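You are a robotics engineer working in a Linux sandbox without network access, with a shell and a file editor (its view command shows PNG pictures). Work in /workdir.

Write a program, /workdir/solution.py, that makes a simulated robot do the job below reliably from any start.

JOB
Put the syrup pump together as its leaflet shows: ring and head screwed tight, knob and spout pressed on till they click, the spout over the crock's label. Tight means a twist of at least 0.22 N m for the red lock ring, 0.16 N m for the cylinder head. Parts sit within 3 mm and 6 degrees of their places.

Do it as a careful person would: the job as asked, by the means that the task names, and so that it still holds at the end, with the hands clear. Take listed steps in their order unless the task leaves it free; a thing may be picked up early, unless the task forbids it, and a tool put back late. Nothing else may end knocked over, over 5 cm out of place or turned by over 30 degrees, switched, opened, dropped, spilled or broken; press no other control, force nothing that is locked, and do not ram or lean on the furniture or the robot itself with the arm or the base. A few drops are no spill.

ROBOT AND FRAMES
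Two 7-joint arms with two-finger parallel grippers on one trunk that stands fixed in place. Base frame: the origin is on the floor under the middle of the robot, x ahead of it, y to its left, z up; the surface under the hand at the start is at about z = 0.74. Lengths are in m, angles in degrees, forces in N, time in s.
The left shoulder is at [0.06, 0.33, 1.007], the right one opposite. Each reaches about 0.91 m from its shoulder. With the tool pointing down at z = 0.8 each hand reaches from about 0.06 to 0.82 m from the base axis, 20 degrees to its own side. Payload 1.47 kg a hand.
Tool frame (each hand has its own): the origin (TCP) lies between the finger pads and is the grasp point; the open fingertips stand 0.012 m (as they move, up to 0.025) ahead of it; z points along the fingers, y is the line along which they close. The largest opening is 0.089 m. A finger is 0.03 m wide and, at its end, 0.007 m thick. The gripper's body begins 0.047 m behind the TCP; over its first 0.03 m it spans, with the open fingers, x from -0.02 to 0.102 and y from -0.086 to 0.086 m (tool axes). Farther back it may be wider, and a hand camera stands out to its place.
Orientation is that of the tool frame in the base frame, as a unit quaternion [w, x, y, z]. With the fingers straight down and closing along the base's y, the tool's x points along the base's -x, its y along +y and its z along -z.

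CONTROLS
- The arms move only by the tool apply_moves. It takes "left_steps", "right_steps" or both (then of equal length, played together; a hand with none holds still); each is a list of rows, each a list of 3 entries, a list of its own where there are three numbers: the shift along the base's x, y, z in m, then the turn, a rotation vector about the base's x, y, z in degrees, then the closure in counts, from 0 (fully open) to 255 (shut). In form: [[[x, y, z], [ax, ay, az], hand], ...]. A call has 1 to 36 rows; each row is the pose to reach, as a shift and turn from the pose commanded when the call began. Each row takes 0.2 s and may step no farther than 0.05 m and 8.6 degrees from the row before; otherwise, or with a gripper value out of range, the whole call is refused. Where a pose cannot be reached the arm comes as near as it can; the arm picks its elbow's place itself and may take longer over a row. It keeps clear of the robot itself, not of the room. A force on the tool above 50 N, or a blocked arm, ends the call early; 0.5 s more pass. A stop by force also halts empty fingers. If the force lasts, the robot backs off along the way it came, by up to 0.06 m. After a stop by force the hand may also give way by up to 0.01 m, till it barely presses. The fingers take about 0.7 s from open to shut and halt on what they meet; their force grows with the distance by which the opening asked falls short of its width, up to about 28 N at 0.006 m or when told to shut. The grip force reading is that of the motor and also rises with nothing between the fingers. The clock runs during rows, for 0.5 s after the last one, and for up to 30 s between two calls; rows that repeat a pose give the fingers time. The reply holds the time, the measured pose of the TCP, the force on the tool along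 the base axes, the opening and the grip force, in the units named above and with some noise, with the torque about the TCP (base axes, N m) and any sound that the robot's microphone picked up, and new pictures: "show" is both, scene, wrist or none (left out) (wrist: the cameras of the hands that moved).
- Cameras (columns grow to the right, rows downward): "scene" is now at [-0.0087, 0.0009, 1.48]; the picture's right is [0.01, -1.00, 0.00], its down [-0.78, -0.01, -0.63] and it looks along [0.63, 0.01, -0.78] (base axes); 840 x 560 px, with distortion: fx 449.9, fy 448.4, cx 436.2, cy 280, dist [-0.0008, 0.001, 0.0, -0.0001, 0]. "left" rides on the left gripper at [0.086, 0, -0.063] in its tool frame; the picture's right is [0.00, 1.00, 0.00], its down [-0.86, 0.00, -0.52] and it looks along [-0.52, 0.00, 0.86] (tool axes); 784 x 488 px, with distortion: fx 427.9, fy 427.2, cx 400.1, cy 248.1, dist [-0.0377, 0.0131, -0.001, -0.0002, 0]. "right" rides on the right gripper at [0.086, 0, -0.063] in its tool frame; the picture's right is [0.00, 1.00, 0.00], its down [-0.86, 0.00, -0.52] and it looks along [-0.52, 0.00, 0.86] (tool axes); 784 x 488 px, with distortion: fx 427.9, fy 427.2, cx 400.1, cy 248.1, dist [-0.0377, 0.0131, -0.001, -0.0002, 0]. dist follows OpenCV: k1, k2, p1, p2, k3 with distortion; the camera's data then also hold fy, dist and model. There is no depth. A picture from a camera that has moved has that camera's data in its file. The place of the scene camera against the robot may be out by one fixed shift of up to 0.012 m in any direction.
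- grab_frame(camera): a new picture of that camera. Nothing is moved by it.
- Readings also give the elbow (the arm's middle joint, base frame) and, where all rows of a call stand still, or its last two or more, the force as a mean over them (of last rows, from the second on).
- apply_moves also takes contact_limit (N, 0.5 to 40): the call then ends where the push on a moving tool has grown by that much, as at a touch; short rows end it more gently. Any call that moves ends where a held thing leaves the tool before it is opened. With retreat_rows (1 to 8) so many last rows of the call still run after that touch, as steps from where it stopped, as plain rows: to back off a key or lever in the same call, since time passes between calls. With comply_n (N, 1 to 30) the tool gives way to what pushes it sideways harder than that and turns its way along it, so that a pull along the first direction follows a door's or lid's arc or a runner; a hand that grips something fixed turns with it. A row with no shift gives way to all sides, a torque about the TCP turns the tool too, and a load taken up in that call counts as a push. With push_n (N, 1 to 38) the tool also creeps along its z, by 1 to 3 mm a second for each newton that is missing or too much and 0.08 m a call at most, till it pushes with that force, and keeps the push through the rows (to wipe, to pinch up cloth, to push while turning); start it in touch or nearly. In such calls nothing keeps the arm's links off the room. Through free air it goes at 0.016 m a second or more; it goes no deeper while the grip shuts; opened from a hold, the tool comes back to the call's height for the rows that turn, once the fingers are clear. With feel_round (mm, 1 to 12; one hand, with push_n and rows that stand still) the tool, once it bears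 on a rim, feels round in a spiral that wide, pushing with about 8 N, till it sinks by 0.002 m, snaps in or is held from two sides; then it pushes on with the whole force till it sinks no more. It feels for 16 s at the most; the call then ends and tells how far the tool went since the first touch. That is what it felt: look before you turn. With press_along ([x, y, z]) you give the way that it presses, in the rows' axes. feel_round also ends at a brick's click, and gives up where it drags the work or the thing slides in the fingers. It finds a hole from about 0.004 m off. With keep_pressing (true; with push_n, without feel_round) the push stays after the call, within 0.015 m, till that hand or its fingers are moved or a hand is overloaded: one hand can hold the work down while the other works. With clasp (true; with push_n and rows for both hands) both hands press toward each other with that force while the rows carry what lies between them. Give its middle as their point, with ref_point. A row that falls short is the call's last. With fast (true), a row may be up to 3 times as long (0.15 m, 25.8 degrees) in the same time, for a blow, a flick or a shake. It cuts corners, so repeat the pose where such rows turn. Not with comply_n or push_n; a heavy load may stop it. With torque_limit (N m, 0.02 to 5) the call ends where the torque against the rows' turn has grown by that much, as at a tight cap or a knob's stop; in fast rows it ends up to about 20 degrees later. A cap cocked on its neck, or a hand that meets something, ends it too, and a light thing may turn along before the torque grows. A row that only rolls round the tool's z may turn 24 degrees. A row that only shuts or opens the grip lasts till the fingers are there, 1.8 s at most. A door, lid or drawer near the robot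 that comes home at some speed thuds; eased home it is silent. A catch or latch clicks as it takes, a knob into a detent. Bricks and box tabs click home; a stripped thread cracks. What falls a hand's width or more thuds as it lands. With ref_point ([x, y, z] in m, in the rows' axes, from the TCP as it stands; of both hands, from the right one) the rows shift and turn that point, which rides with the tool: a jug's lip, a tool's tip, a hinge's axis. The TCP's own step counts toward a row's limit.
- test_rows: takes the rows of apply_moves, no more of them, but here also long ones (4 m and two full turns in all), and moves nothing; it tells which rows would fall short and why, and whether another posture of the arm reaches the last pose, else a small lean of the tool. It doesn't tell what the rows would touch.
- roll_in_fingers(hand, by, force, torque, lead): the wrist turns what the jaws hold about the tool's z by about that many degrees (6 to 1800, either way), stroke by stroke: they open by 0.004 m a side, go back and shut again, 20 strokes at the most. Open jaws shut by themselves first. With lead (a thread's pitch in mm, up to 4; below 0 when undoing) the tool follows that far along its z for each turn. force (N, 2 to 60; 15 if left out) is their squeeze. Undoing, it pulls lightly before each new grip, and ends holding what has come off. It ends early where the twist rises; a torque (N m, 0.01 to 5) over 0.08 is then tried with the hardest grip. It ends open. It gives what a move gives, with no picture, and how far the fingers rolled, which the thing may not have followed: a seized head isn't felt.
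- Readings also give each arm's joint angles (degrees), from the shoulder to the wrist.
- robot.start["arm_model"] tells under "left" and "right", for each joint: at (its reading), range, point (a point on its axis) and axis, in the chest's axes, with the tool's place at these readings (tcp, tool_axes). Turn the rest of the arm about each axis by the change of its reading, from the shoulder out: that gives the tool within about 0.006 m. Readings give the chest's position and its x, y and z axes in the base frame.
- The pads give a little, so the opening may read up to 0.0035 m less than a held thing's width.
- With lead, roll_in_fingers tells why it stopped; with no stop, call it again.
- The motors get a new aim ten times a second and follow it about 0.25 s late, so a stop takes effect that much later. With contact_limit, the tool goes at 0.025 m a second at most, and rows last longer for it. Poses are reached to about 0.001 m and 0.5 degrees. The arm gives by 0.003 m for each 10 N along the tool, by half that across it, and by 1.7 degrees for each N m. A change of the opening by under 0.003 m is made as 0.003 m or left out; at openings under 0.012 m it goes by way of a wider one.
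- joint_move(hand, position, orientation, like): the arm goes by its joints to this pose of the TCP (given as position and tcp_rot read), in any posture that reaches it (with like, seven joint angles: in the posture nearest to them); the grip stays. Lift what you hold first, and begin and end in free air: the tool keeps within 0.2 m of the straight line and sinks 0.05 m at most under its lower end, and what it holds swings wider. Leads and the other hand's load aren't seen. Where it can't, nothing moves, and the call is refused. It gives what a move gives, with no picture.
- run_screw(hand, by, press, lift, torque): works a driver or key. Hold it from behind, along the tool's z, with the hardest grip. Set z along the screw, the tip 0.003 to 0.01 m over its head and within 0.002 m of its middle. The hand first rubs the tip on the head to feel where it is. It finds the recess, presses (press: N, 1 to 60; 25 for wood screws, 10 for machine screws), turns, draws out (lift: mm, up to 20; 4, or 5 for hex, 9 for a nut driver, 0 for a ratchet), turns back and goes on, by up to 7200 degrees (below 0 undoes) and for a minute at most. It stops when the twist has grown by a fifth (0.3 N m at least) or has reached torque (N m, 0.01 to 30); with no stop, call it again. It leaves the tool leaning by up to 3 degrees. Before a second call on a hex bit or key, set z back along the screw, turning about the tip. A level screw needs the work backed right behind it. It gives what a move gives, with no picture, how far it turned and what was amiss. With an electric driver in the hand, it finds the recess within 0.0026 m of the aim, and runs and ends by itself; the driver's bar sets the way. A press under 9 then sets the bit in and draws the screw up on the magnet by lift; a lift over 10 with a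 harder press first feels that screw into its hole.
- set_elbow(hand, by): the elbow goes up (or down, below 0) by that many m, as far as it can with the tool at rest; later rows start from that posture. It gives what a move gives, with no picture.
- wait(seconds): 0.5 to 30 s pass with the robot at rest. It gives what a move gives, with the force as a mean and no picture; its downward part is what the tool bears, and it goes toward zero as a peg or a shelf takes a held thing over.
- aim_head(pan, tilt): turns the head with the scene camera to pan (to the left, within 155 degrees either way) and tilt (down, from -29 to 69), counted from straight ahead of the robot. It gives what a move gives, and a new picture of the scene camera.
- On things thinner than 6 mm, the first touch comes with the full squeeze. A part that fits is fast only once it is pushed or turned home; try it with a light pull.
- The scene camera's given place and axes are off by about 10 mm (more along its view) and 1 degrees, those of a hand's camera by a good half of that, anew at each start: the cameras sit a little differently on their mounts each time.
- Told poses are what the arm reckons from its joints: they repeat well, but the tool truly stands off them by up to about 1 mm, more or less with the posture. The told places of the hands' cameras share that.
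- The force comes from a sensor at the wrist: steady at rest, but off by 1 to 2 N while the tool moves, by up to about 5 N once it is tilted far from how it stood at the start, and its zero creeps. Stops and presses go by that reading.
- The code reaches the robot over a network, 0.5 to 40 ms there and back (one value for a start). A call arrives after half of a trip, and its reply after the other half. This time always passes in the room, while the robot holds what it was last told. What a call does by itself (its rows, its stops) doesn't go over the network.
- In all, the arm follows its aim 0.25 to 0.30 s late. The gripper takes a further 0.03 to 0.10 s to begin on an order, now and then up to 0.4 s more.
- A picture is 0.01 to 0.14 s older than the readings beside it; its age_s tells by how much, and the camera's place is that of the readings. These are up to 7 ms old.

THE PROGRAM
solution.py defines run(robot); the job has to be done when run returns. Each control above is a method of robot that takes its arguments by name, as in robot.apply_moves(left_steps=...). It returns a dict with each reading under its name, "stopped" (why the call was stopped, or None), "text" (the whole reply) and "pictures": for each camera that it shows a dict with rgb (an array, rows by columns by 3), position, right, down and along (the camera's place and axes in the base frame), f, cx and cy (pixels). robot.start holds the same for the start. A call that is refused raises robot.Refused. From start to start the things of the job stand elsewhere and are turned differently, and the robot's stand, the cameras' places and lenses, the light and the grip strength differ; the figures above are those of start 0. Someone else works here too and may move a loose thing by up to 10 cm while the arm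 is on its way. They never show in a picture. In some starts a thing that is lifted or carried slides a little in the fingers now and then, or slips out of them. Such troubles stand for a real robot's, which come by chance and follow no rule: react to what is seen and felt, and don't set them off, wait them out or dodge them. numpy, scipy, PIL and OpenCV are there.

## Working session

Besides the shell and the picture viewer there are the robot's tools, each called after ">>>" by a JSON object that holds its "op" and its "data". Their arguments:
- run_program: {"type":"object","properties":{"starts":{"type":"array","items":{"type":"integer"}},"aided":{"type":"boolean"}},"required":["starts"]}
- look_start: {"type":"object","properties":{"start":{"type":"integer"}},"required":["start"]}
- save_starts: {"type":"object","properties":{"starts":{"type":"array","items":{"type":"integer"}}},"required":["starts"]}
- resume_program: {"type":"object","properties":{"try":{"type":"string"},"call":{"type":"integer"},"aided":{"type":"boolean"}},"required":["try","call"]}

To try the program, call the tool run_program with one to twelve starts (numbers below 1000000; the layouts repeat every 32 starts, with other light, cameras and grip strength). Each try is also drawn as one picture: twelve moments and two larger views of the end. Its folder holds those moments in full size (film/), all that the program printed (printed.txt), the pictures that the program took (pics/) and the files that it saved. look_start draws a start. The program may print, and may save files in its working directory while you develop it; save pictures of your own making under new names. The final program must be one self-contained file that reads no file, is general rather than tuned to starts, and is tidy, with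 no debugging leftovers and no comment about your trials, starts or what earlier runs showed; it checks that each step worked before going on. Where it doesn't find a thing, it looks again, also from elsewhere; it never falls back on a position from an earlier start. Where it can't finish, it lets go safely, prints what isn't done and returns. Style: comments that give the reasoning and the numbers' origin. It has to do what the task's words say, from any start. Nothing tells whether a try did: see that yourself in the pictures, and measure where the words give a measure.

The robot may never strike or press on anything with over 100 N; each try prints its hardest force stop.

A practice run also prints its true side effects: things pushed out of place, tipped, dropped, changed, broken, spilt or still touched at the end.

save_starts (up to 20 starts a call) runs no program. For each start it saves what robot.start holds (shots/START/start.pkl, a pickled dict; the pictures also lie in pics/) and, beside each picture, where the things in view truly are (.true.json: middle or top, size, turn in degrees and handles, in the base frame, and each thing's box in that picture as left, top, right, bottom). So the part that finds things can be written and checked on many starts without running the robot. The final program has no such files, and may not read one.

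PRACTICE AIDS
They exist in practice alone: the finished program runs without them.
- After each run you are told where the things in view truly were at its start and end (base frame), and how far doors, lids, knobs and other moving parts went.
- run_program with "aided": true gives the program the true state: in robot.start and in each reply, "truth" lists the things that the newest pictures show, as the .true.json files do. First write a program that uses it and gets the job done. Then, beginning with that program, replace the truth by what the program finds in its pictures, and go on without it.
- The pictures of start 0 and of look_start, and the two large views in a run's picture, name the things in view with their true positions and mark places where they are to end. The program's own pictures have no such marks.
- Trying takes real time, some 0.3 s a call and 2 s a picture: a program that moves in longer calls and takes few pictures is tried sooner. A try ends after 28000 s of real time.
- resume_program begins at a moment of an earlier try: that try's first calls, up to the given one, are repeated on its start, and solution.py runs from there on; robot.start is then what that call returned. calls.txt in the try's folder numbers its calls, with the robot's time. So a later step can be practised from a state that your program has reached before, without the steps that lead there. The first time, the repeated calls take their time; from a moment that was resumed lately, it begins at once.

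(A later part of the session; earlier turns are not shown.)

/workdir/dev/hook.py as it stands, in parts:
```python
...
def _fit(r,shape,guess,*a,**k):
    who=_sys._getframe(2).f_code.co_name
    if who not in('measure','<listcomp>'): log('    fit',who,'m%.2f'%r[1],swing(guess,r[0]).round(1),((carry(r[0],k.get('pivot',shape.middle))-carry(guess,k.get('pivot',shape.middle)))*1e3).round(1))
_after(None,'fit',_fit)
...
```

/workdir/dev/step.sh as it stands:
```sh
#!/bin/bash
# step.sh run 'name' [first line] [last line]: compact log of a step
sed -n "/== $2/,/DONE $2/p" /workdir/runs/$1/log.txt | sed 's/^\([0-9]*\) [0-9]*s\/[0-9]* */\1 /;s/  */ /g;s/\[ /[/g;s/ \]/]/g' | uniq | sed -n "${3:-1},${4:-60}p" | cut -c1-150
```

>>> {"op": "run_program", "data": {"starts": [112,113,114,116,117,118,119,120,121,122,123,124], "aided": true}}

```text
start 112: the program ran to its end; ended at 1111 s after 711 calls; force stops 0; side effects: none; picture: runs/036_start112/film.png
truly, at the start (base frame, m): syrup crock middle [0.517, -0.048, 0.79], turned -78.0 degrees; pump body middle [0.543, 0.091, 0.804], turned -83.0 degrees; crock cover middle [0.531, 0.253, 0.748], turned -91.0 degrees; large valve ball middle [0.345, -0.076, 0.749], turned 14.0 degrees; small valve ball middle [0.691, -0.28, 0.746], turned -104.0 degrees; pump spring middle [0.587, -0.225, 0.783], turned 5.0 degrees; plunger middle [0.4, -0.314, 0.795], turned -156.0 degrees; portion collar middle [0.349, -0.182, 0.746], turned 10.0 degrees; portion collar middle [0.641, -0.245, 0.754], turned 168.0 degrees; red lock ring middle [0.371, 0.288, 0.746], turned -134.0 degrees; cylinder head middle [0.364, 0.026, 0.748], turned 126.0 degrees; pump knob middle [0.567, -0.151, 0.761], turned 1.0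 degrees; pump spout middle [0.661, -0.342, 0.752], turned -46.0 degrees; drying board middle [0.515, -0.23, 0.754], turned -90.0 degrees; black roller middle [0.575, -0.405, 0.765], turned -90.0 degrees; crumb pan middle [0.4, -0.5, 0.749], turned -90.0 degrees
truly, at the end (base frame, m): syrup crock middle [0.519, -0.048, 0.79], turned -78.0 degrees; pump body middle [0.52, -0.046, 0.81], turned -79.0 degrees; crock cover middle [0.521, -0.047, 0.848], turned -79.0 degrees; small valve ball middle [0.471, -0.055, 0.859], turned 93.0 degrees; pump spring middle [0.558, -0.038, 0.805], turned 154.0 degrees; plunger middle [0.559, -0.038, 0.887], turned -7.0 degrees; portion collar middle [0.559, -0.038, 0.886], turned 145.0 degrees; portion collar middle [0.559, -0.038, 0.898], turned 71.0 degrees; red lock ring middle [0.559, -0.039, 0.849], turned -179.0 degrees; cylinder head middle [0.559, -0.039, 0.872], turned -32.0 degrees; pump knob middle [0.559, -0.038, 0.937], turned -52.0 degrees; pump spout middle [0.44, -0.064, 0.885], turned -76.0 degrees; crumb pan middle [0.4, -0.5, 0.749], turned -90.0 degrees; black thumb nut middle [0.515, 0.612, 0.822], turned -90.0 degrees; brass thumb nut middle [0.38, -0.642, 0.748], turned -90.0 degrees; brass thumb nut middle [0.38, -0.704, 0.748], turned -90.0 degrees
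The pump is together.

start 113: the program ran to its end; ended at 1777 s after 972 calls; force stops 0; side effects: none; picture: runs/036_start113/film.png
truly, at the start (base frame, m): syrup crock middle [0.497, 0.113, 0.79], turned -88.0 degrees; pump body middle [0.605, 0.244, 0.804], turned -96.0 degrees; crock cover middle [0.612, 0.413, 0.748], turned -77.0 degrees; large valve ball middle [0.376, 0.14, 0.749], turned 1.0 degrees; small valve ball middle [0.416, -0.006, 0.746], turned -76.0 degrees; pump spring middle [0.636, 0.121, 0.775], turned -61.0 degrees; plunger middle [0.671, -0.16, 0.795], turned -74.0 degrees; portion collar middle [0.695, 0.076, 0.746], turned 93.0 degrees; portion collar middle [0.621, -0.109, 0.754], turned -2.0 degrees; red lock ring middle [0.423, 0.241, 0.746], turned 67.0 degrees; cylinder head middle [0.455, 0.346, 0.748], turned 170.0 degrees; pump knob middle [0.404, -0.083, 0.753], turned -138.0 degrees; pump spout middle [0.49, -0.216, 0.758], turned -53.0 degrees; crumb pan middle [0.45, -0.35, 0.749], turned -90.0 degrees; black roller middle [0.625, -0.255, 0.765], turned -90.0 degrees; drying board middle [0.602, -0.098, 0.754], turned -84.0 degrees
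truly, at the end (base frame, m): syrup crock middle [0.498, 0.113, 0.79], turned -89.0 degrees; pump body middle [0.498, 0.113, 0.81], turned -90.0 degrees; crock cover middle [0.497, 0.114, 0.848], turned -90.0 degrees; small valve ball middle [0.448, 0.114, 0.859], turned 99.0 degrees; portion collar middle [0.538, 0.113, 0.898], turned -139.0 degrees; portion collar middle [0.538, 0.113, 0.886], turned -104.0 degrees; red lock ring middle [0.538, 0.113, 0.849], turned -69.0 degrees; cylinder head middle [0.538, 0.113, 0.872], turned -168.0 degrees; pump knob middle [0.538, 0.113, 0.937], turned -78.0 degrees; pump spout middle [0.49, -0.216, 0.758], turned -53.0 degrees; brass thumb nut middle [0.43, -0.492, 0.748], turned -90.0 degrees; brass thumb nut middle [0.43, -0.554, 0.748], turned -90.0 degrees; green nozzle cap middle [0.43, -0.616, 0.75], turned -90.0 degrees; batter nozzle middle [0.43, -0.685, 0.769], turned -90.0 degrees; crumb pan middle [0.452, -0.35, 0.749], turned -91.0 degrees; nozzle holder middle [0.43, -0.685, 0.753], turned -90.0 degrees
cylinder head: it slipped out of the fingers
collar: it slipped out of the fingers
spout: the fingers came down on something
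spout: the fingers came down on something
spout: the fingers came down on something
spout: the fingers came down on something
spout: the fingers came down on something
spout: the fingers came down on something
spout: the fingers came down on something
Not done: spout

start 114: the program ran to its end; ended at 1238 s after 768 calls; force stops 0; side effects: none; picture: runs/036_start114/film.png
truly, at the start (base frame, m): syrup crock middle [0.567, 0.072, 0.79], turned -94.0 degrees; pump body middle [0.648, 0.205, 0.804], turned -91.0 degrees; crock cover middle [0.664, 0.347, 0.748], turned -85.0 degrees; large valve ball middle [0.454, 0.177, 0.749], turned -38.0 degrees; small valve ball middle [0.596, -0.087, 0.754], turned -121.0 degrees; pump spring middle [0.723, -0.266, 0.754], turned -173.0 degrees; plunger middle [0.562, -0.002, 0.79], turned 167.0 degrees; portion collar middle [0.468, -0.241, 0.75], turned 132.0 degrees; red lock ring middle [0.393, 0.086, 0.746], turned -42.0 degrees; cylinder head middle [0.503, 0.265, 0.748], turned -102.0 degrees; pump knob middle [0.388, -0.017, 0.753], turned 39.0 degrees; pump spout middle [0.562, -0.19, 0.775], turned -87.0 degrees; drying board middle [0.582, -0.124, 0.754], turned -87.0 degrees; crumb pan middle [0.45, -0.4, 0.749], turned -90.0 degrees; black roller middle [0.625, -0.305, 0.765], turned -90.0 degrees
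truly, at the end (base frame, m): syrup crock middle [0.569, 0.071, 0.79], turned -94.0 degrees; pump body middle [0.57, 0.07, 0.81], turned -96.0 degrees; crock cover middle [0.57, 0.07, 0.848], turned -95.0 degrees; small valve ball middle [0.52, 0.075, 0.859], turned 54.0 degrees; plunger middle [0.61, 0.067, 0.887], turned 173.0 degrees; portion collar middle [0.61, 0.067, 0.886], turned 108.0 degrees; portion collar middle [0.609, 0.067, 0.898], turned -171.0 degrees; red lock ring middle [0.61, 0.067, 0.849], turned -99.0 degrees; cylinder head middle [0.61, 0.067, 0.872], turned 131.0 degrees; pump knob middle [0.61, 0.067, 0.937], turned 148.0 degrees; pump spout middle [0.488, 0.077, 0.885], turned -93.0 degrees; brass thumb nut middle [0.43, -0.542, 0.748], turned -90.0 degrees; brass thumb nut middle [0.43, -0.604, 0.748], turned -90.0 degrees; crumb pan middle [0.45, -0.4, 0.749], turned -90.0 degrees; green nozzle cap middle [0.43, -0.666, 0.75], turned -90.0 degrees; batter nozzle middle [0.43, -0.735, 0.769], turned -90.0 degrees
spring: the fingers came down on something
The pump is together.

start 116: the program ran to its end; ended at 1263 s after 763 calls; force stops 0; side effects: none; picture: runs/036_start116/film.png
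truly, at the start (base frame, m): syrup crock middle [0.635, -0.04, 0.79], turned 89.0 degrees; pump body middle [0.69, 0.087, 0.804], turned -103.0 degrees; crock cover middle [0.639, 0.262, 0.748], turned -101.0 degrees; large valve ball middle [0.521, -0.227, 0.757], turned 108.0 degrees; small valve ball middle [0.644, -0.248, 0.754], turned 90.0 degrees; pump spring middle [0.781, -0.251, 0.783], turned -106.0 degrees; plunger middle [0.433, -0.187, 0.75], turned -73.0 degrees; portion collar middle [0.523, 0.08, 0.746], turned 105.0 degrees; portion collar middle [0.715, -0.162, 0.754], turned -149.0 degrees; red lock ring middle [0.463, -0.041, 0.746], turned 50.0 degrees; cylinder head middle [0.461, 0.195, 0.748], turned -78.0 degrees; pump knob middle [0.473, -0.369, 0.753], turned 85.0 degrees; pump spout middle [0.453, -0.291, 0.752], turned -84.0 degrees; crumb pan middle [0.5, -0.5, 0.749], turned -90.0 degrees; black roller middle [0.675, -0.405, 0.765], turned -90.0 degrees; red roller middle [0.675, -0.467, 0.765], turned -90.0 degrees
truly, at the end (base frame, m): syrup crock middle [0.555, -0.034, 0.79], turned 112.0 degrees; pump body middle [0.553, -0.034, 0.81], turned 113.0 degrees; crock cover middle [0.552, -0.034, 0.848], turned 114.0 degrees; small valve ball middle [0.599, -0.015, 0.859], turned 21.0 degrees; plunger middle [0.516, -0.05, 0.887], turned 104.0 degrees; portion collar middle [0.517, -0.05, 0.898], turned 25.0 degrees; portion collar middle [0.517, -0.05, 0.886], turned -115.0 degrees; red lock ring middle [0.516, -0.05, 0.849], turned 52.0 degrees; cylinder head middle [0.516, -0.05, 0.872], turned 44.0 degrees; pump knob middle [0.516, -0.05, 0.937], turned -159.0 degrees; pump spout middle [0.629, -0.002, 0.885], turned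 114.0 degrees; crumb pan middle [0.5, -0.5, 0.749], turned -90.0 degrees; brass thumb nut middle [0.48, -0.642, 0.748], turned -90.0 degrees; black thumb nut middle [0.615, 0.612, 0.822], turned -90.0 degrees; brass thumb nut middle [0.48, -0.704, 0.748], turned -90.0 degrees
The pump is together.

start 117: the program ran to its end; ended at 1174 s after 741 calls; force stops 0; side effects: none; picture: runs/036_start117/film.png
truly, at the start (base frame, m): syrup crock middle [0.56, 0.094, 0.79], turned -93.0 degrees; pump body middle [0.608, 0.252, 0.804], turned -84.0 degrees; crock cover middle [0.568, 0.419, 0.748], turned 97.0 degrees; large valve ball middle [0.496, -0.004, 0.757], turned 131.0 degrees; small valve ball middle [0.487, -0.058, 0.754], turned -12.0 degrees; pump spring middle [0.403, -0.176, 0.783], turned 75.0 degrees; plunger middle [0.348, 0.058, 0.787], turned 72.0 degrees; portion collar middle [0.696, -0.154, 0.746], turned 86.0 degrees; portion collar middle [0.581, -0.095, 0.754], turned -85.0 degrees; red lock ring middle [0.355, 0.258, 0.746], turned 166.0 degrees; cylinder head middle [0.411, 0.122, 0.748], turned 164.0 degrees; pump knob middle [0.692, 0.147, 0.753], turned 180.0 degrees; pump spout middle [0.491, -0.145, 0.775], turned -90.0 degrees; drying board middle [0.515, -0.08, 0.754], turned -90.0 degrees; black roller middle [0.575, -0.255, 0.765], turned -90.0 degrees; crumb pan middle [0.4, -0.35, 0.749], turned -90.0 degrees
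truly, at the end (base frame, m): syrup crock middle [0.562, 0.093, 0.79], turned -93.0 degrees; pump body middle [0.56, 0.094, 0.81], turned -95.0 degrees; crock cover middle [0.56, 0.094, 0.848], turned -95.0 degrees; plunger middle [0.6, 0.09, 0.887], turned 64.0 degrees; portion collar middle [0.601, 0.091, 0.886], turned 125.0 degrees; portion collar middle [0.6, 0.09, 0.898], turned -165.0 degrees; red lock ring middle [0.6, 0.09, 0.849], turned -150.0 degrees; cylinder head middle [0.6, 0.09, 0.872], turned -173.0 degrees; pump knob middle [0.6, 0.09, 0.937], turned -176.0 degrees; pump spout middle [0.478, 0.101, 0.885], turned -96.0 degrees; brass thumb nut middle [0.38, -0.492, 0.748], turned -90.0 degrees; brass thumb nut middle [0.38, -0.554, 0.748], turned -90.0 degrees; green nozzle cap middle [0.38, -0.616, 0.75], turned -90.0 degrees; batter nozzle middle [0.38, -0.685, 0.769], turned -90.0 degrees; crumb pan middle [0.4, -0.35, 0.749], turned -90.0 degrees; nozzle holder middle [0.38, -0.685, 0.753], turned -90.0 degrees
The pump is together.

start 118: the program ran to its end; ended at 1256 s after 777 calls; force stops 0; side effects: none; picture: runs/036_start118/film.png
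truly, at the start (base frame, m): syrup crock middle [0.631, 0.092, 0.79], turned -91.0 degrees; pump body middle [0.725, 0.228, 0.804], turned 84.0 degrees; crock cover middle [0.678, 0.422, 0.748], turned -100.0 degrees; large valve ball middle [0.739, -0.084, 0.757], turned -103.0 degrees; small valve ball middle [0.87, -0.117, 0.746], turned 123.0 degrees; pump spring middle [0.791, 0.132, 0.775], turned -121.0 degrees; plunger middle [0.498, -0.091, 0.787], turned 151.0 degrees; portion collar middle [0.603, 0.25, 0.746], turned -141.0 degrees; portion collar middle [0.606, -0.085, 0.754], turned 24.0 degrees; red lock ring middle [0.514, 0.447, 0.746], turned -166.0 degrees; cylinder head middle [0.498, 0.162, 0.748], turned 161.0 degrees; pump knob middle [0.627, -0.158, 0.761], turned -92.0 degrees; pump spout middle [0.482, 0.053, 0.752], turned 33.0 degrees; crumb pan middle [0.55, -0.35, 0.749], turned -90.0 degrees; drying board middle [0.665, -0.08, 0.754], turned -90.0 degrees; black roller middle [0.725, -0.255, 0.765], turned -90.0 degrees
truly, at the end (base frame, m): syrup crock middle [0.631, 0.205, 0.79], turned -94.0 degrees; pump body middle [0.629, 0.207, 0.81], turned -95.0 degrees; crock cover middle [0.628, 0.206, 0.848], turned -95.0 degrees; plunger middle [0.669, 0.203, 0.887], turned -119.0 degrees; portion collar middle [0.669, 0.203, 0.886], turned 176.0 degrees; portion collar middle [0.669, 0.203, 0.898], turned 95.0 degrees; red lock ring middle [0.669, 0.203, 0.849], turned 16.0 degrees; cylinder head middle [0.669, 0.203, 0.872], turned 120.0 degrees; pump knob middle [0.669, 0.203, 0.937], turned -44.0 degrees; pump spout middle [0.547, 0.213, 0.885], turned -94.0 degrees; brass thumb nut middle [0.53, -0.492, 0.748], turned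 -90.0 degrees; brass thumb nut middle [0.53, -0.554, 0.748], turned -90.0 degrees; green nozzle cap middle [0.53, -0.616, 0.75], turned -90.0 degrees; batter nozzle middle [0.53, -0.685, 0.769], turned -90.0 degrees; nozzle holder middle [0.53, -0.685, 0.753], turned -90.0 degrees; crumb pan middle [0.55, -0.35, 0.749], turned -90.0 degrees
The pump is together.

start 119: the program ran to its end; ended at 1233 s after 745 calls; force stops 0; side effects: none; picture: runs/036_start119/film.png
truly, at the start (base frame, m): syrup crock middle [0.492, 0.12, 0.79], turned 102.0 degrees; pump body middle [0.492, 0.255, 0.804], turned -86.0 degrees; crock cover middle [0.523, 0.4, 0.748], turned -82.0 degrees; large valve ball middle [0.652, 0.001, 0.749], turned -6.0 degrees; small valve ball middle [0.355, 0.293, 0.746], turned 147.0 degrees; pump spring middle [0.303, -0.067, 0.775], turned -140.0 degrees; plunger middle [0.323, 0.082, 0.787], turned -175.0 degrees; portion collar middle [0.628, 0.175, 0.746], turned 113.0 degrees; portion collar middle [0.332, 0.002, 0.754], turned -10.0 degrees; red lock ring middle [0.306, 0.161, 0.746], turned 104.0 degrees; cylinder head middle [0.378, 0.363, 0.748], turned -9.0 degrees; pump knob middle [0.504, -0.175, 0.761], turned 2.0 degrees; pump spout middle [0.695, -0.157, 0.752], turned 81.0 degrees; drying board middle [0.465, -0.08, 0.754], turned -90.0 degrees; black roller middle [0.525, -0.255, 0.765], turned -90.0 degrees; red roller middle [0.525, -0.317, 0.765], turned -90.0 degrees
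truly, at the end (base frame, m): syrup crock middle [0.491, 0.118, 0.79], turned 102.0 degrees; pump body middle [0.49, 0.117, 0.81], turned 102.0 degrees; crock cover middle [0.49, 0.117, 0.848], turned 102.0 degrees; plunger middle [0.451, 0.109, 0.887], turned 158.0 degrees; portion collar middle [0.451, 0.108, 0.898], turned 36.0 degrees; portion collar middle [0.451, 0.109, 0.886], turned 71.0 degrees; red lock ring middle [0.451, 0.109, 0.849], turned 164.0 degrees; cylinder head middle [0.451, 0.109, 0.872], turned -19.0 degrees; pump knob middle [0.451, 0.109, 0.937], turned -77.0 degrees; pump spout middle [0.571, 0.131, 0.885], turned 96.0 degrees; brass thumb nut middle [0.33, -0.492, 0.748], turned -90.0 degrees; brass thumb nut middle [0.33, -0.554, 0.748], turned -90.0 degrees; green nozzle cap middle [0.33, -0.616, 0.75], turned -90.0 degrees; batter nozzle middle [0.33, -0.685, 0.769], turned -90.0 degrees; roller frame middle [0.475, -0.61, 0.806], turned -90.0 degrees; crumb pan middle [0.35, -0.35, 0.749], turned -90.0 degrees
The pump is together.

start 120: the program ran to its end; ended at 1218 s after 770 calls; force stops 0; side effects: none; picture: runs/036_start120/film.png
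truly, at the start (base frame, m): syrup crock middle [0.57, 0.16, 0.79], turned -90.0 degrees; pump body middle [0.579, 0.291, 0.804], turned -93.0 degrees; crock cover middle [0.655, 0.456, 0.748], turned 72.0 degrees; large valve ball middle [0.416, 0.138, 0.749], turned 139.0 degrees; small valve ball middle [0.429, 0.272, 0.746], turned 46.0 degrees; pump spring middle [0.43, 0.202, 0.775], turned 164.0 degrees; plunger middle [0.674, -0.136, 0.795], turned -159.0 degrees; portion collar middle [0.423, 0.319, 0.746], turned 90.0 degrees; portion collar middle [0.392, 0.034, 0.746], turned 22.0 degrees; red lock ring middle [0.739, 0.268, 0.746], turned 177.0 degrees; cylinder head middle [0.399, 0.4, 0.748], turned -111.0 degrees; pump knob middle [0.552, -0.079, 0.761], turned 2.0 degrees; pump spout middle [0.721, 0.055, 0.752], turned 44.0 degrees; drying board middle [0.563, -0.04, 0.754], turned -92.0 degrees; crumb pan middle [0.45, -0.3, 0.749], turned -90.0 degrees; black roller middle [0.625, -0.205, 0.765], turned -90.0 degrees
truly, at the end (base frame, m): syrup crock middle [0.572, 0.16, 0.79], turned -90.0 degrees; pump body middle [0.571, 0.161, 0.81], turned -91.0 degrees; crock cover middle [0.57, 0.161, 0.848], turned -91.0 degrees; plunger middle [0.611, 0.16, 0.887], turned -41.0 degrees; portion collar middle [0.611, 0.16, 0.898], turned -164.0 degrees; portion collar middle [0.61, 0.16, 0.886], turned 124.0 degrees; red lock ring middle [0.611, 0.16, 0.849], turned 7.0 degrees; cylinder head middle [0.611, 0.16, 0.872], turned 135.0 degrees; pump knob middle [0.611, 0.16, 0.937], turned 130.0 degrees; pump spout middle [0.488, 0.162, 0.885], turned -92.0 degrees; brass thumb nut middle [0.43, -0.504, 0.748], turned -90.0 degrees; green nozzle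 cap middle [0.43, -0.566, 0.75], turned -90.0 degrees; brass thumb nut middle [0.43, -0.442, 0.748], turned -90.0 degrees; batter nozzle middle [0.43, -0.635, 0.769], turned -90.0 degrees; nozzle holder middle [0.43, -0.635, 0.753], turned -90.0 degrees; blue spacer middle [0.415, -0.725, 0.756], turned -90.0 degrees
The pump is together.

start 121: the program ran to its end; ended at 1128 s after 717 calls; force stops 0; side effects: none; picture: runs/036_start121/film.png
truly, at the start (base frame, m): syrup crock middle [0.622, 0.059, 0.79], turned -100.0 degrees; pump body middle [0.644, 0.2, 0.804], turned -91.0 degrees; crock cover middle [0.714, 0.352, 0.748], turned -107.0 degrees; large valve ball middle [0.728, -0.247, 0.749], turned 21.0 degrees; pump spring middle [0.74, -0.089, 0.783], turned 56.0 degrees; plunger middle [0.664, -0.075, 0.795], turned 80.0 degrees; portion collar middle [0.526, -0.109, 0.754], turned -14.0 degrees; portion collar middle [0.892, -0.117, 0.746], turned 95.0 degrees; red lock ring middle [0.479, 0.138, 0.746], turned 105.0 degrees; cylinder head middle [0.464, 0.264, 0.748], turned 158.0 degrees; pump knob middle [0.486, 0.023, 0.753], turned -121.0 degrees; pump spout middle [0.591, -0.195, 0.775], turned -90.0 degrees; drying board middle [0.615, -0.13, 0.754], turned -90.0 degrees; crumb pan middle [0.5, -0.4, 0.749], turned -90.0 degrees; black roller middle [0.675, -0.305, 0.765], turned -90.0 degrees; red roller middle [0.675, -0.367, 0.765], turned -90.0 degrees
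truly, at the end (base frame, m): syrup crock middle [0.62, 0.059, 0.79], turned -100.0 degrees; pump body middle [0.622, 0.059, 0.81], turned -101.0 degrees; crock cover middle [0.622, 0.06, 0.848], turned -101.0 degrees; small valve ball middle [0.573, 0.068, 0.859], turned 129.0 degrees; plunger middle [0.661, 0.052, 0.887], turned 174.0 degrees; portion collar middle [0.661, 0.052, 0.886], turned 111.0 degrees; portion collar middle [0.661, 0.052, 0.898], turned 114.0 degrees; red lock ring middle [0.661, 0.052, 0.849], turned -117.0 degrees; cylinder head middle [0.661, 0.052, 0.872], turned 116.0 degrees; pump knob middle [0.661, 0.052, 0.937], turned -114.0 degrees; pump spout middle [0.54, 0.074, 0.885], turned -99.0 degrees; brass thumb nut middle [0.48, -0.542, 0.748], turned -90.0 degrees; brass thumb nut middle [0.48, -0.604, 0.748], turned -90.0 degrees; crumb pan middle [0.5, -0.4, 0.749], turned -90.0 degrees; green nozzle cap middle [0.48, -0.666, 0.75], turned -90.0 degrees; batter nozzle middle [0.48, -0.735, 0.769], turned -90.0 degrees
The pump is together.

start 122: the program ran to its end; ended at 1223 s after 755 calls; force stops 0; side effects: none; picture: runs/036_start122/film.png
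truly, at the start (base frame, m): syrup crock middle [0.61, 0.05, 0.79], turned -98.0 degrees; pump body middle [0.685, 0.192, 0.804], turned 77.0 degrees; crock cover middle [0.542, 0.327, 0.748], turned -87.0 degrees; large valve ball middle [0.492, -0.009, 0.749], turned -16.0 degrees; small valve ball middle [0.723, -0.046, 0.754], turned -148.0 degrees; pump spring middle [0.445, -0.144, 0.775], turned -162.0 degrees; plunger middle [0.708, -0.216, 0.795], turned 32.0 degrees; portion collar middle [0.65, -0.194, 0.754], turned -60.0 degrees; portion collar middle [0.702, -0.143, 0.754], turned -42.0 degrees; red lock ring middle [0.511, 0.174, 0.746], turned 176.0 degrees; cylinder head middle [0.469, 0.08, 0.748], turned -107.0 degrees; pump knob middle [0.526, -0.268, 0.753], turned -1.0 degrees; pump spout middle [0.428, -0.035, 0.752], turned -4.0 degrees; drying board middle [0.615, -0.13, 0.754], turned -90.0 degrees; crumb pan middle [0.5, -0.4, 0.749], turned -90.0 degrees
truly, at the end (base frame, m): syrup crock middle [0.611, 0.049, 0.79], turned -98.0 degrees; pump body middle [0.613, 0.049, 0.81], turned -100.0 degrees; crock cover middle [0.613, 0.049, 0.848], turned -101.0 degrees; small valve ball middle [0.564, 0.059, 0.859], turned -92.0 degrees; plunger middle [0.652, 0.042, 0.887], turned 22.0 degrees; portion collar middle [0.653, 0.043, 0.898], turned -27.0 degrees; portion collar middle [0.653, 0.043, 0.886], turned -97.0 degrees; red lock ring middle [0.652, 0.042, 0.849], turned -97.0 degrees; cylinder head middle [0.652, 0.042, 0.872], turned 146.0 degrees; pump knob middle [0.652, 0.042, 0.937], turned 90.0 degrees; pump spout middle [0.531, 0.062, 0.885], turned -98.0 degrees; brass thumb nut middle [0.48, -0.542, 0.748], turned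 -90.0 degrees; brass thumb nut middle [0.48, -0.604, 0.748], turned -90.0 degrees; crumb pan middle [0.5, -0.4, 0.749], turned -90.0 degrees; green nozzle cap middle [0.48, -0.666, 0.75], turned -90.0 degrees; batter nozzle middle [0.48, -0.735, 0.769], turned -90.0 degrees
The pump is together.

start 123: the program ran to its end; ended at 1445 s after 934 calls; force stops 0; side effects: none; picture: runs/036_start123/film.png
truly, at the start (base frame, m): syrup crock middle [0.694, -0.036, 0.79], turned -98.0 degrees; pump body middle [0.63, 0.095, 0.804], turned -93.0 degrees; crock cover middle [0.693, 0.225, 0.748], turned -93.0 degrees; large valve ball middle [0.561, -0.097, 0.749], turned 162.0 degrees; small valve ball middle [0.489, -0.066, 0.746], turned -169.0 degrees; pump spring middle [0.64, -0.368, 0.774], turned -88.0 degrees; plunger middle [0.634, -0.17, 0.795], turned -124.0 degrees; portion collar middle [0.546, -0.021, 0.746], turned 142.0 degrees; portion collar middle [0.431, -0.127, 0.746], turned -112.0 degrees; red lock ring middle [0.482, 0.113, 0.746], turned 135.0 degrees; cylinder head middle [0.509, 0.278, 0.748], turned 64.0 degrees; pump knob middle [0.613, -0.239, 0.761], turned 115.0 degrees; pump spout middle [0.591, -0.295, 0.775], turned -90.0 degrees; drying board middle [0.615, -0.23, 0.754], turned -90.0 degrees; black roller middle [0.675, -0.406, 0.765], turned -90.0 degrees; crumb pan middle [0.5, -0.5, 0.749], turned -90.0 degrees
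truly, at the end (base frame, m): syrup crock middle [0.671, 0.032, 0.79], turned -120.0 degrees; pump body middle [0.671, 0.034, 0.81], turned -120.0 degrees; crock cover middle [0.67, 0.034, 0.848], turned -119.0 degrees; plunger middle [0.705, 0.014, 0.887], turned -127.0 degrees; portion collar middle [0.706, 0.015, 0.886], turned 73.0 degrees; portion collar middle [0.706, 0.015, 0.898], turned -61.0 degrees; red lock ring middle [0.705, 0.014, 0.849], turned 126.0 degrees; cylinder head middle [0.705, 0.014, 0.872], turned 46.0 degrees; pump knob middle [0.705, 0.014, 0.937], turned -145.0 degrees; pump spout middle [0.599, 0.075, 0.885], turned -120.0 degrees; crumb pan middle [0.5, -0.5, 0.749], turned -90.0 degrees; brass thumb nut middle [0.48, -0.642, 0.748], turned -90.0 degrees; black thumb nut middle [0.615, 0.612, 0.822], turned -90.0 degrees; brass thumb nut middle [0.48, -0.704, 0.748], turned -90.0 degrees
The pump is together.

start 124: the program ran to its end; ended at 1225 s after 768 calls; force stops 0; side effects: none; picture: runs/036_start124/film.png
truly, at the start (base frame, m): syrup crock middle [0.68, 0.002, 0.79], turned 98.0 degrees; pump body middle [0.632, 0.143, 0.804], turned -90.0 degrees; crock cover middle [0.71, 0.268, 0.748], turned -92.0 degrees; large valve ball middle [0.531, -0.041, 0.749], turned 92.0 degrees; small valve ball middle [0.534, -0.149, 0.754], turned 1.0 degrees; pump spring middle [0.468, -0.035, 0.775], turned -55.0 degrees; plunger middle [0.634, -0.119, 0.795], turned 168.0 degrees; portion collar middle [0.836, -0.263, 0.746], turned 89.0 degrees; portion collar middle [0.459, -0.263, 0.746], turned 172.0 degrees; red lock ring middle [0.486, 0.048, 0.746], turned -118.0 degrees; cylinder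 head middle [0.566, 0.241, 0.748], turned 90.0 degrees; pump knob middle [0.897, -0.149, 0.753], turned -159.0 degrees; pump spout middle [0.591, -0.245, 0.775], turned -90.0 degrees; crumb pan middle [0.5, -0.45, 0.749], turned -90.0 degrees; drying board middle [0.615, -0.18, 0.754], turned -90.0 degrees; black roller middle [0.675, -0.355, 0.765], turned -90.0 degrees
truly, at the end (base frame, m): syrup crock middle [0.681, 0.001, 0.79], turned 98.0 degrees; pump body middle [0.683, 0.0, 0.81], turned 98.0 degrees; crock cover middle [0.682, 0.0, 0.848], turned 98.0 degrees; small valve ball middle [0.734, 0.007, 0.859], turned 9.0 degrees; plunger middle [0.643, -0.006, 0.887], turned -177.0 degrees; portion collar middle [0.644, -0.006, 0.898], turned 43.0 degrees; portion collar middle [0.644, -0.006, 0.886], turned 75.0 degrees; red lock ring middle [0.643, -0.006, 0.849], turned -13.0 degrees; cylinder head middle [0.643, -0.006, 0.872], turned 179.0 degrees; pump knob middle [0.643, -0.006, 0.937], turned -134.0 degrees; pump spout middle [0.764, 0.013, 0.885], turned 102.0 degrees; brass thumb nut middle [0.48, -0.592, 0.748], turned -90.0 degrees; crumb pan middle [0.5, -0.45, 0.749], turned -90.0 degrees; brass thumb nut middle [0.48, -0.654, 0.748], turned -90.0 degrees; green nozzle cap middle [0.48, -0.716, 0.75], turned -90.0 degrees; black thumb nut middle [0.615, 0.662, 0.822], turned -90.0 degrees
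The pump is together.
```

```bash
cd /workdir; dev/step.sh 036_start119 'spout' 1 70; echo; dev/step.sh 036_start124 'spout' 1 70 | grep -v "plan "
```

```text
650 == spout
650 plan none
650 bearing w22 5.9 left pad[0. 0. 13.] pick hd12 ln0 place hd12 ln0
650 plan none
650 plan w30 5.8 right pad[0. -0. 13.] pick hd80 ln3 place hd-90 ln3
650 plan w30 14.5 left pad[0. -0. 18.] pick hd-90 ln33 place hd-78 ln75
650 plan w30 3.5 right pad[0. -0. 18.] pick hd80 ln12 place hd-45 ln12
650 plan w30 3.3 right pad[0. -0. 13.] pick hd80 ln12 place hd-0 ln12
650 plan w12 9.7 right pad[0. 0. 22.] pick hd170 ln3 place hd135 ln3
650 plan w30 4.9 right pad[0. -0. 13.] pick hd80 ln3 place hd90 ln3
650 plan w30 3.7 right pad[0. -0. 13.] pick hd80 ln12 place hd135 ln12
650 plan w30 15.1 left pad[0. -0. 18.] pick hd135 ln33 place hd-78 ln75
650 plan w30 6.1 right pad[0. -0. 13.] pick hd80 ln3 place hd180 ln3
650 plan w30 7.3 right pad[0. -0. 13.] pick hd80 ln3 place hd-135 ln3
658 fit fitted m0.45 [-0.2 -0.9 0.3] [-0.1 -1.1 -0.7]
658 fit fitted m0.45 [-0. -0. 0.] [-0. -0. -0.]
658 measure spout m0.45 [0.695 -0.158 0.752] hd170.5 ln108.0 err[0.3 -0.5 0.2] true hd-9 ln108
658 plan none
658 plan w30 4.5 right pad[0. -0. 13.] pick hd81 ln3 place hd-90 ln3
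658 plan w30 15.4 left pad[0. -0. 18.] pick hd-90 ln33 place hd-78 ln75
658 plan w30 2.5 right pad[0. -0. 18.] pick hd80 ln12 place hd-45 ln12
658 plan w30 2.0 right pad[0. -0. 13.] pick hd80 ln12 place hd-0 ln12
658 plan w30 8.9 right pad[-9. -0. 18.] pick hd81 ln3 place hd45 ln3
658 plan w30 3.1 right pad[0. -0. 13.] pick hd81 ln3 place hd90 ln3
658 plan w30 14.9 left pad[0. -0. 18.] pick hd90 ln33 place hd-78 ln75
658 plan w30 2.5 right pad[0. -0. 13.] pick hd80 ln12 place hd135 ln12
658 plan w30 4.7 right pad[0. -0. 13.] pick hd81 ln3 place hd180 ln3
658 plan w30 6.2 right pad[0. -0. 13.] pick hd81 ln3 place hd-135 ln3
662 fit still_there m0.51 [0.1 0.4 -0.2] [0.1 -0.5 0.]
663 touches take False [0.2 -0.2 0.3] [-0.5 -0.4 -0.4]
665 taken w 0.0296 28.3
670 touches set_down True [0.2 0.3 2.9] [-0.9 -0.5 0.2]
673 plan w30 14.9 left pad[0. -0. 18.] pick hd90 ln33 place hd-78 ln75
673 bearing w22 5.9 right pad[0. 0. 13.] pick hd12 ln7 place hd12 ln7
673 plan w30 14.9 left pad[0. -0. 18.] pick hd90 ln33 place hd-78 ln75
682 fit fitted m0.38 [0.1 -0.7 -0.2] [0.9 -0. 0.1]
682 fit fitted m0.38 [0. 0. 0.] [-0. -0. -0.]
682 measure spout m0.38 [0.401 0.248 0.752] hd179.8 ln108.0 err[0.9 -1.1 0.4] true hd1 ln108
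682 plan w30 13.8 left pad[-0. 0. 18.] pick hd-91 ln48 place hd102 ln60
688 fit still_there m0.38 [-0. 0.1 0.2] [-1. -0.4 -0.8]
689 touches take False [0.8 0.1 0.8] [-0.7 0.6 -0.3]
691 taken w 0.0296 28.1
692 REFUSED joint_move it found no way there; nothing moved
700 fit check_hold m0.32 [-0. -0. 0.] [0. 0. 0.]
700 fit check_hold m0.46 [-0.6 -0.3 -0.6] [-0.3 0. 0.9]
700 hold [0.54 0.189 0.956] hd-9.6 ln34.2 err[0.2 -0.6 -0.9] true hd-7 ln34
700 fit fitted m0.35 [0. -0. -0.4] [1.6 -1. 0.3]
700 measure crock m0.35 [0.49 0.116 0.79] hd11.6 ln0.0 err[0.4 -2.5 0.3] true hd12 ln0
700 fit fitted m0.15 [-0. 0. 6.7] [-0.5 1.4 0.]
700 fit fitted m0.14 [0. 0. 5.9] [-1.2 1.4 0.1]
700 fit fitted m0.31 [-0. -0. -2.7] [-3.7 9.3 0.2]
700 fit fitted m0.09 [0. -0. -3.3] [-3.9 3.1 -0.2]
700 fit fitted m0.09 [0. -0. 0.6] [-3.4 0.7 -0.]
700 fit fitted m0.09 [0. -0. 4.7] [0.8 -4.9 -0.]
700 fit fitted m0.12 [-0. -0. -0.7] [-2.7 -4.3 -0.2]
700 fit fitted m0.08 [0. 0. -7.3] [-0.8 -1.3 -0.]
700 fit fitted m0.09 [-0. -0. -0.] [-0.7 2.7 -0.1]
700 fit fitted m0.09 [0. -0. -3.9] [-3.8 0.3 -0.]
700 fit fitted m0.22 [-0. 0. -0.2] [-4.4 1.8 0.3]
700 fit fitted m0.08 [-0. -0. -1.] [-0.3 -2.8 0.]
700 fit fitted m0.07 [-0. -0. -11.2] [-2.2 0.9 -0.1]
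700 fit fitted m0.07 [0. 0. 6.2] [-4.2 -1. -0.1]
700 fit fitted m0.08 [0. 0. 1.3] [-3.1 0.9 -0.]
700 fit fitted m0.08 [-0. 0. 0.8] [1. 5.1 -0.]
700 fit fitted m0.06 [-0. 0. -0.8] [2.9 0.5 0.]
700 fit fitted m0.05 [-0. 0. -1.] [3. -2.7 -0.2]
700 fit fitted m0.11 [0. 0. 7.2] [-1.7 5.1 0.1]
700 fit fitted m0.09 [0. 0. 7.2] [-1.8 0.9 -0.1]
700 find crock m0.28 [0.455 0.068 0.79] hd-84.1 ln0.0 err[-34.9 -50.2 0.2] true hd12 ln0
702 touches aim False [-0.2 -0.2 0.4] [-0.6 0.3 -1.2]

680 == spout
680 bearing none
686 fit fitted m0.48 [-0.1 -0.9 -0.] [-0.5 -1. -1.8]
686 measure spout m0.48 [0.592 -0.245 0.773] hd-179.9 ln2.9 err[0.6 -0.1 -2.2] true hd-180 ln3
690 fit still_there m0.48 [0.1 -0.1 -0.1] [-0.2 0.2 -1.3]
691 touches take False [0.1 0.2 0.1] [0.7 -0.3 -0.5]
693 taken w 0.0297 27.4
696 touches set_down True [0.1 0.1 3.] [0.4 0.6 -0.3]
706 fit fitted m0.43 [-0.5 -0.6 -0.1] [0.4 -0.2 -1.1]
706 measure spout m0.43 [0.625 -0.279 0.773] hd-90.0 ln2.6 err[0.3 0.1 -1.8] true hd-90 ln3
712 fit still_there m0.36 [-0.1 -0.1 -0.1] [-0.5 -0.1 0.1]
713 touches take False [-0.1 0.1 -0.7] [0.4 -0.2 -0.5]
715 taken w 0.0117 27.8
722 fit check_hold m0.41 [0. 0. 0.1] [-0. 0.1 0.]
722 fit check_hold m0.66 [-0.6 0.2 0.4] [-0.1 -0.1 1.4]
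722 hold [0.68 -0.016 1.026] hd44.1 ln15.4 err[1.5 0.4 -1.3] true hd45 ln16
722 fit fitted m0.44 [0. 0. -0.2] [0.2 -0.5 -0.1]
722 measure crock m0.44 [0.683 -0. 0.79] hd8.0 ln0.0 err[2.2 -1.2 -0.1] true hd8 ln0
726 touches aim False [-0.1 0. 0.1] [0.5 0.5 -0.6]
728 fit check_hold m0.60 [0. -0. 0.] [-0. 0. 0.]
728 fit check_hold m0.61 [0. -0.8 -0.] [0.2 0.1 -0.6]
728 hold [0.765 0.011 0.912] hd8.1 ln0.5 err[0.7 -0. -2.] true hd8 ln0
728 fit still_there m0.48 [0.1 0. 0.3] [-1.1 -0. 0.5]
728 fit opening_for m0.35 [-0. -0. -0.] [0.2 -0.4 -0.1]
732 touches feel_into False [-0.1 -0.1 -0.2] [0.5 0.1 -0.5]
733 touches put_on False [-0.2 0.6 -0.2] [0. 1.2 -0.5]
736 bearing w12 2.6 right pad[0. 0. 20.] pick hd8 ln22 place hd8 ln22
743 fit fitted m0.36 [0. -0. 0.3] [-0.7 0.5 -0.3]
743 measure crock m0.36 [0.683 0. 0.79] hd8.3 ln0.0 err[1.6 -0.8 -0.3] true hd8 ln0
743 fit fitted m0.36 [0. -0. -0.3] [1.3 2.5 -0.3]
743 fit fitted m0.11 [-0. -0. -0.4] [2.5 2.7 -0.2]
743 fit fitted m0.28 [0. -0. 3.9] [4.4 -3.1 -0.3]
743 fit fitted m0.14 [-0. 0. 3.8] [-5.4 -4.2 -0.1]
743 fit fitted m0.19 [0. -0. 2.4] [1.3 3.8 0.1]
743 fit fitted m0.03 [-0. -0. -1.8] [1.6 -3. -0.]
743 fit fitted m0.18 [0. -0. -5.1] [0.4 2.5 0.1]
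743 fit fitted m0.02 [-0. -0. 1.3] [0.9 -4.9 0.]
743 fit fitted m0.16 [0. -0. 1.5] [0.1 1.5 0.1]
743 fit fitted m0.03 [-0. -0. -1.2] [1.5 1.9 -0.]
743 fit fitted m0.13 [0. -0. -4.7] [-2.6 2.4 -0.2]
743 fit fitted m0.16 [-0. -0. -4.5] [-0. 2.9 -0.3]
743 fit fitted m0.16 [0. -0. 1.5] [-3.2 -6.2 0.1]
743 fit fitted m0.02 [-0. -0. 1.8] [-1.5 1.2 0.]
743 fit fitted m0.08 [-0. -0. 0.3] [2.7 2.5 0.]
743 fit fitted m0.04 [-0. 0. -1.2] [1.7 0.9 0.]
743 fit fitted m0.06 [0. 0. 3.2] [-0.7 2.1 0.]
743 fit fitted m0.04 [-0. 0. -3.] [-2.8 0.9 -0.]
743 fit fitted m0.11 [-0. -0. -0.5] [4.3 -1.1 -0.]
743 fit fitted m0.11 [0. -0. -0.8] [4.9 -1.2 -0.]
743 find crock m0.36 [0.683 0. 0.79] hd8.3 ln0.0 err[1.6 -0.8 -0.3] true hd8 ln0
743 fit sight m0.54 [-0.9 4.2 -0.3] [2.3 -0.9 -4.7]
743 evidence 1.00
747 fit still_there m0.42 [0.1 0.5 -0.4] [0.5 -0.6 -1.6]
748 touches reach_for False [0.2 0. -0.2] [0.1 -0.1 -0.2]
751 push 14 [0.733 0.007 0.911] [-5.9 -2.2 13.]
752 push 20 [0.733 0.007 0.911] [-7.3 -3.6 20.]
753 push 26 [0.732 0.007 0.911] [-5.5 -3.4 26.2]
754 HEARD snap
754 push 32 [0.731 0.006 0.907] [-7.5 -3.5 31.4]
```

```bash
cd /workdir && dev/step.sh 036_start113 'spout' 1 600 | grep -E -B2 "touches take" | grep -v "fit\|^--"; ls runs/036_start113/snap* | tr '\n' ' '; dev/step.sh 036_start114 'spring' 1 600 | grep -E -B2 "touches take" | grep -v "fit\|^--"
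```

```text
760 plan w30 8.4 left pad[5. -0. 18.] pick hd-28 ln14 place hd-135 ln12
768 touches take True [-1. -1.8 12.7] [0.4 -0.2 1.2]
794 plan w30 14.8 left pad[5. -0. 22.] pick hd-28 ln14 place hd-135 ln12
800 touches take True [0.1 -1.2 4.1] [-1.4 1. 0.4]
828 plan w30 20.6 left pad[5. -0. 22.] pick hd-28 ln15 place hd-135 ln12
834 touches take True [-0.5 -0.5 5.] [0.4 0. 1.2]
862 plan w30 20.4 left pad[5. -0. 22.] pick hd-29 ln15 place hd-135 ln12
868 touches take True [-1. -2.5 12.9] [0.4 -0.2 1.5]
896 plan w30 21.1 left pad[0. -0. 22.] pick hd-28 ln15 place hd-135 ln12
902 touches take True [-0.5 -0.5 4.7] [0. -0.1 2.2]
928 plan w30 19.6 left pad[0. -0. 22.] pick hd-28 ln15 place hd-135 ln12
934 touches take True [-0.4 -1.1 3.7] [-1. 1.6 1.2]
962 plan w30 24.8 left pad[5. -0. 22.] pick hd-28 ln15 place hd-135 ln12
968 touches take True [-1.2 -2.9 12.6] [0.6 -0.9 0.1]
runs/036_start113/snap138.pkl runs/036_start113/snap244.pkl runs/036_start113/snap279.pkl runs/036_start113/snap316.pkl runs/036_start113/snap353.pkl runs/036_start113/snap395.pkl runs/036_start113/snap50.pkl runs/036_start113/snap54.pkl runs/036_start113/snap557.pkl runs/036_start113/snap648.pkl runs/036_start113/snap691.pkl runs/036_start113/snap752.pkl runs/036_start113/snap968.pkl runs/036_start113/snap97.pkl runs/036_start113/snap970.pkl 344 plan w28 9.7 right pad[-9. 0. 22.] pick hd-83 ln15 place hd40 ln75
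350 touches take True [-0.2 0.8 13.7] [0.2 0.6 0.3]
370 plan w28 12.1 right pad[-9. 0. 22.] pick hd97 ln0 place hd100 ln90
375 touches take False [0.2 -0.4 -0.7] [0.2 0.7 -0.1]
```

```bash
cd /workdir && sed -i "s/if who not in('measure','<listcomp>')/if who not in('fitted','<listcomp>')/" dev/hook.py && sed -i 's/| uniq |/| grep -v "fit fitted" | uniq |/' dev/step.sh; dev/step.sh 036_start119 'spout' 1 200 | sed -n '/^702/,$p'; dev/step.sh 036_start124 'spout' 1 200 | sed -n '/^754/,$p'; for r in runs/03[0156]_*; do echo -n "$r "; sed -n '/== spout/,$p' $r/log.txt | grep -E "bearing w12|DONE spout|push " | awk '/bearing/{b=$6" "$(NF-1)" "$NF} /push/{f=$4} /DONE/{print b,f,$(NF-1),$8}'; done | grep hd | tr '\n' ';' | sed 's/runs.//g'
```

```text
702 touches aim False [-0.2 -0.2 0.4] [-0.6 0.3 -1.2]
704 fit check_hold m0.44 [0. -0. -0.] [-0. -0. -0.]
704 fit check_hold m0.48 [0.3 -0.5 -0.] [0.2 -0.1 -0.3]
704 hold [0.571 0.132 0.913] hd11.4 ln0.9 err[-0.1 -0.6 -1.] true hd11 ln0
704 fit still_there m0.36 [-0.1 0.1 0.1] [-0.6 -0.1 0.3]
704 fit opening_for m0.42 [0. -0. -0.2] [-0.5 -0.5 0.3]
708 touches feel_into False [0.4 0.1 -0.] [-0.5 0.2 -1.3]
709 touches put_on False [-0.8 -0. -0.6] [-0.4 0.1 -1.3]
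712 bearing w12 0.9 left pad[0. 0. 15.] pick hd12 ln0 place hd12 ln0
721 measure crock m0.37 [0.489 0.116 0.79] hd11.9 ln0.0 err[-0.9 -2.2 0.1] true hd12 ln0
721 find crock m0.37 [0.489 0.116 0.79] hd11.9 ln0.0 err[-0.9 -2.2 0.1] true hd12 ln0
721 fit sight m0.36 [-3.5 -1.3 1.1] [1.5 1.6 -1.]
721 evidence 1.00
725 fit still_there m0.39 [-0.7 -0.4 0.2] [-0.1 -0.4 -0.1]
726 touches reach_for False [0.2 -0.4 -0.6] [-0.7 0.4 -0.1]
729 push 14 [0.55 0.126 0.909] [-4.1 2.6 13.9]
730 push 20 [0.55 0.128 0.909] [-4.1 4.2 20.1]
731 STOP stopped in row 4 (left hand): the held thing left the tool; the commanded pose is now the measured one
731 HEARD snap
731 push 26 [0.549 0.127 0.909] [-1.3 -0.4 2.2]
742 measure crock m0.45 [0.489 0.116 0.79] hd12.2 ln0.0 err[-1.6 -2.1 0.1] true hd12 ln0
742 fit sight m0.33 [0.4 1.3 -0.5] [0.5 -0.4 -0.]
742 evidence 1.00
742 DONE spout [0.57 0.133 0.884] hd12.2 ln0.0 err[-1.3 2.2 -0.9] true hd6 ln0
754 HEARD snap
754 push 32 [0.731 0.006 0.907] [-7.5 -3.5 31.4]
756 STOP stopped in row 1 (right hand): the held thing left the tool; the commanded pose is now the measured one
766 measure crock m0.39 [0.683 0.001 0.79] hd8.2 ln0.0 err[2.2 -0.3 -0.2] true hd8 ln0
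766 fit sight m0.58 [-0. -0.5 3.6] [0. 1.2 -0.6]
766 evidence 1.00
766 DONE spout [0.765 0.012 0.884] hd8.2 ln0.0 err[0.5 -0.6 -0.9] true hd12 ln0
030_start33 right hd8 ln0 20 hd-171 0.885];030_start34 right hd9 ln0 32 hd-167 0.884];030_start36 right hd-0 ln0 26 hd-178 hd-180.0;030_start37 right hd-2 ln0 20 hd179 hd178.2;030_start38 left hd-9 ln0 32 hd171 hd170.7;030_start39 left hd1 ln0 20 hd-177 hd-178.6;030_start40 left hd-1 ln0 20 hd179 hd179.4;030_start41 030_start42 right hd-0 ln7 20 hd-179 hd-179.9;030_start46 030_start47 left hd-9 ln0 26 hd171 hd171.5;030_start60 right hd7 ln22 20 hd10 hd7.9;031_start73 right hd5 ln0 26 hd-175 hd-175.2;031_start78 031_start79 left hd-8 ln0 32 hd172 hd172.4;031_start80 right hd10 ln0 20 hd-169 0.884];031_start81 031_start85 left hd-5 ln0 32 hd174 hd176.8;031_start86 left hd-6 ln0 26 hd174 hd174.4;031_start88 left hd-2 ln0 26 hd178 hd178.1;031_start89 right hd-11 ln7 20 hd172 hd169.8;031_start90 left hd-8 ln0 26 hd172 hd172.1;031_start91 right hd-15 ln7 20 hd165 hd164.9;031_start93 right hd2 ln0 26 hd-177 0.884];035_start66 right hd9 ln0 26 hd-170 0.884];035_start67 035_start78 035_start81 035_start83 left hd-1 ln0 20 hd178 hd179.0;035_start95 left hd-9 ln0 26 hd-9 hd-9.0;036_start112 right hd11 ln0 20 hd-166 0.884];036_start113 036_start114 right hd-6 ln0 26 hd177 hd175.0;036_start116 right hd24 ln0 14 hd24 0.884];036_start117 left hd-5 ln0 26 hd174 hd175.1;036_start118 left hd-5 ln0 20 hd176 hd175.6;036_start119 left hd12 ln0 26 hd6 hd12.2;036_start120 left hd-1 ln0 14 hd178 hd179.0;036_start121 right hd-11 ln0 20 hd171 hd168.7;036_start122 right hd-10 ln0 14 hd172 hd169.7;036_start123 left hd-30 ln0 26 hd150 hd150.2;036_start124 right hd8 ln22 32 hd12 hd8.2;
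```

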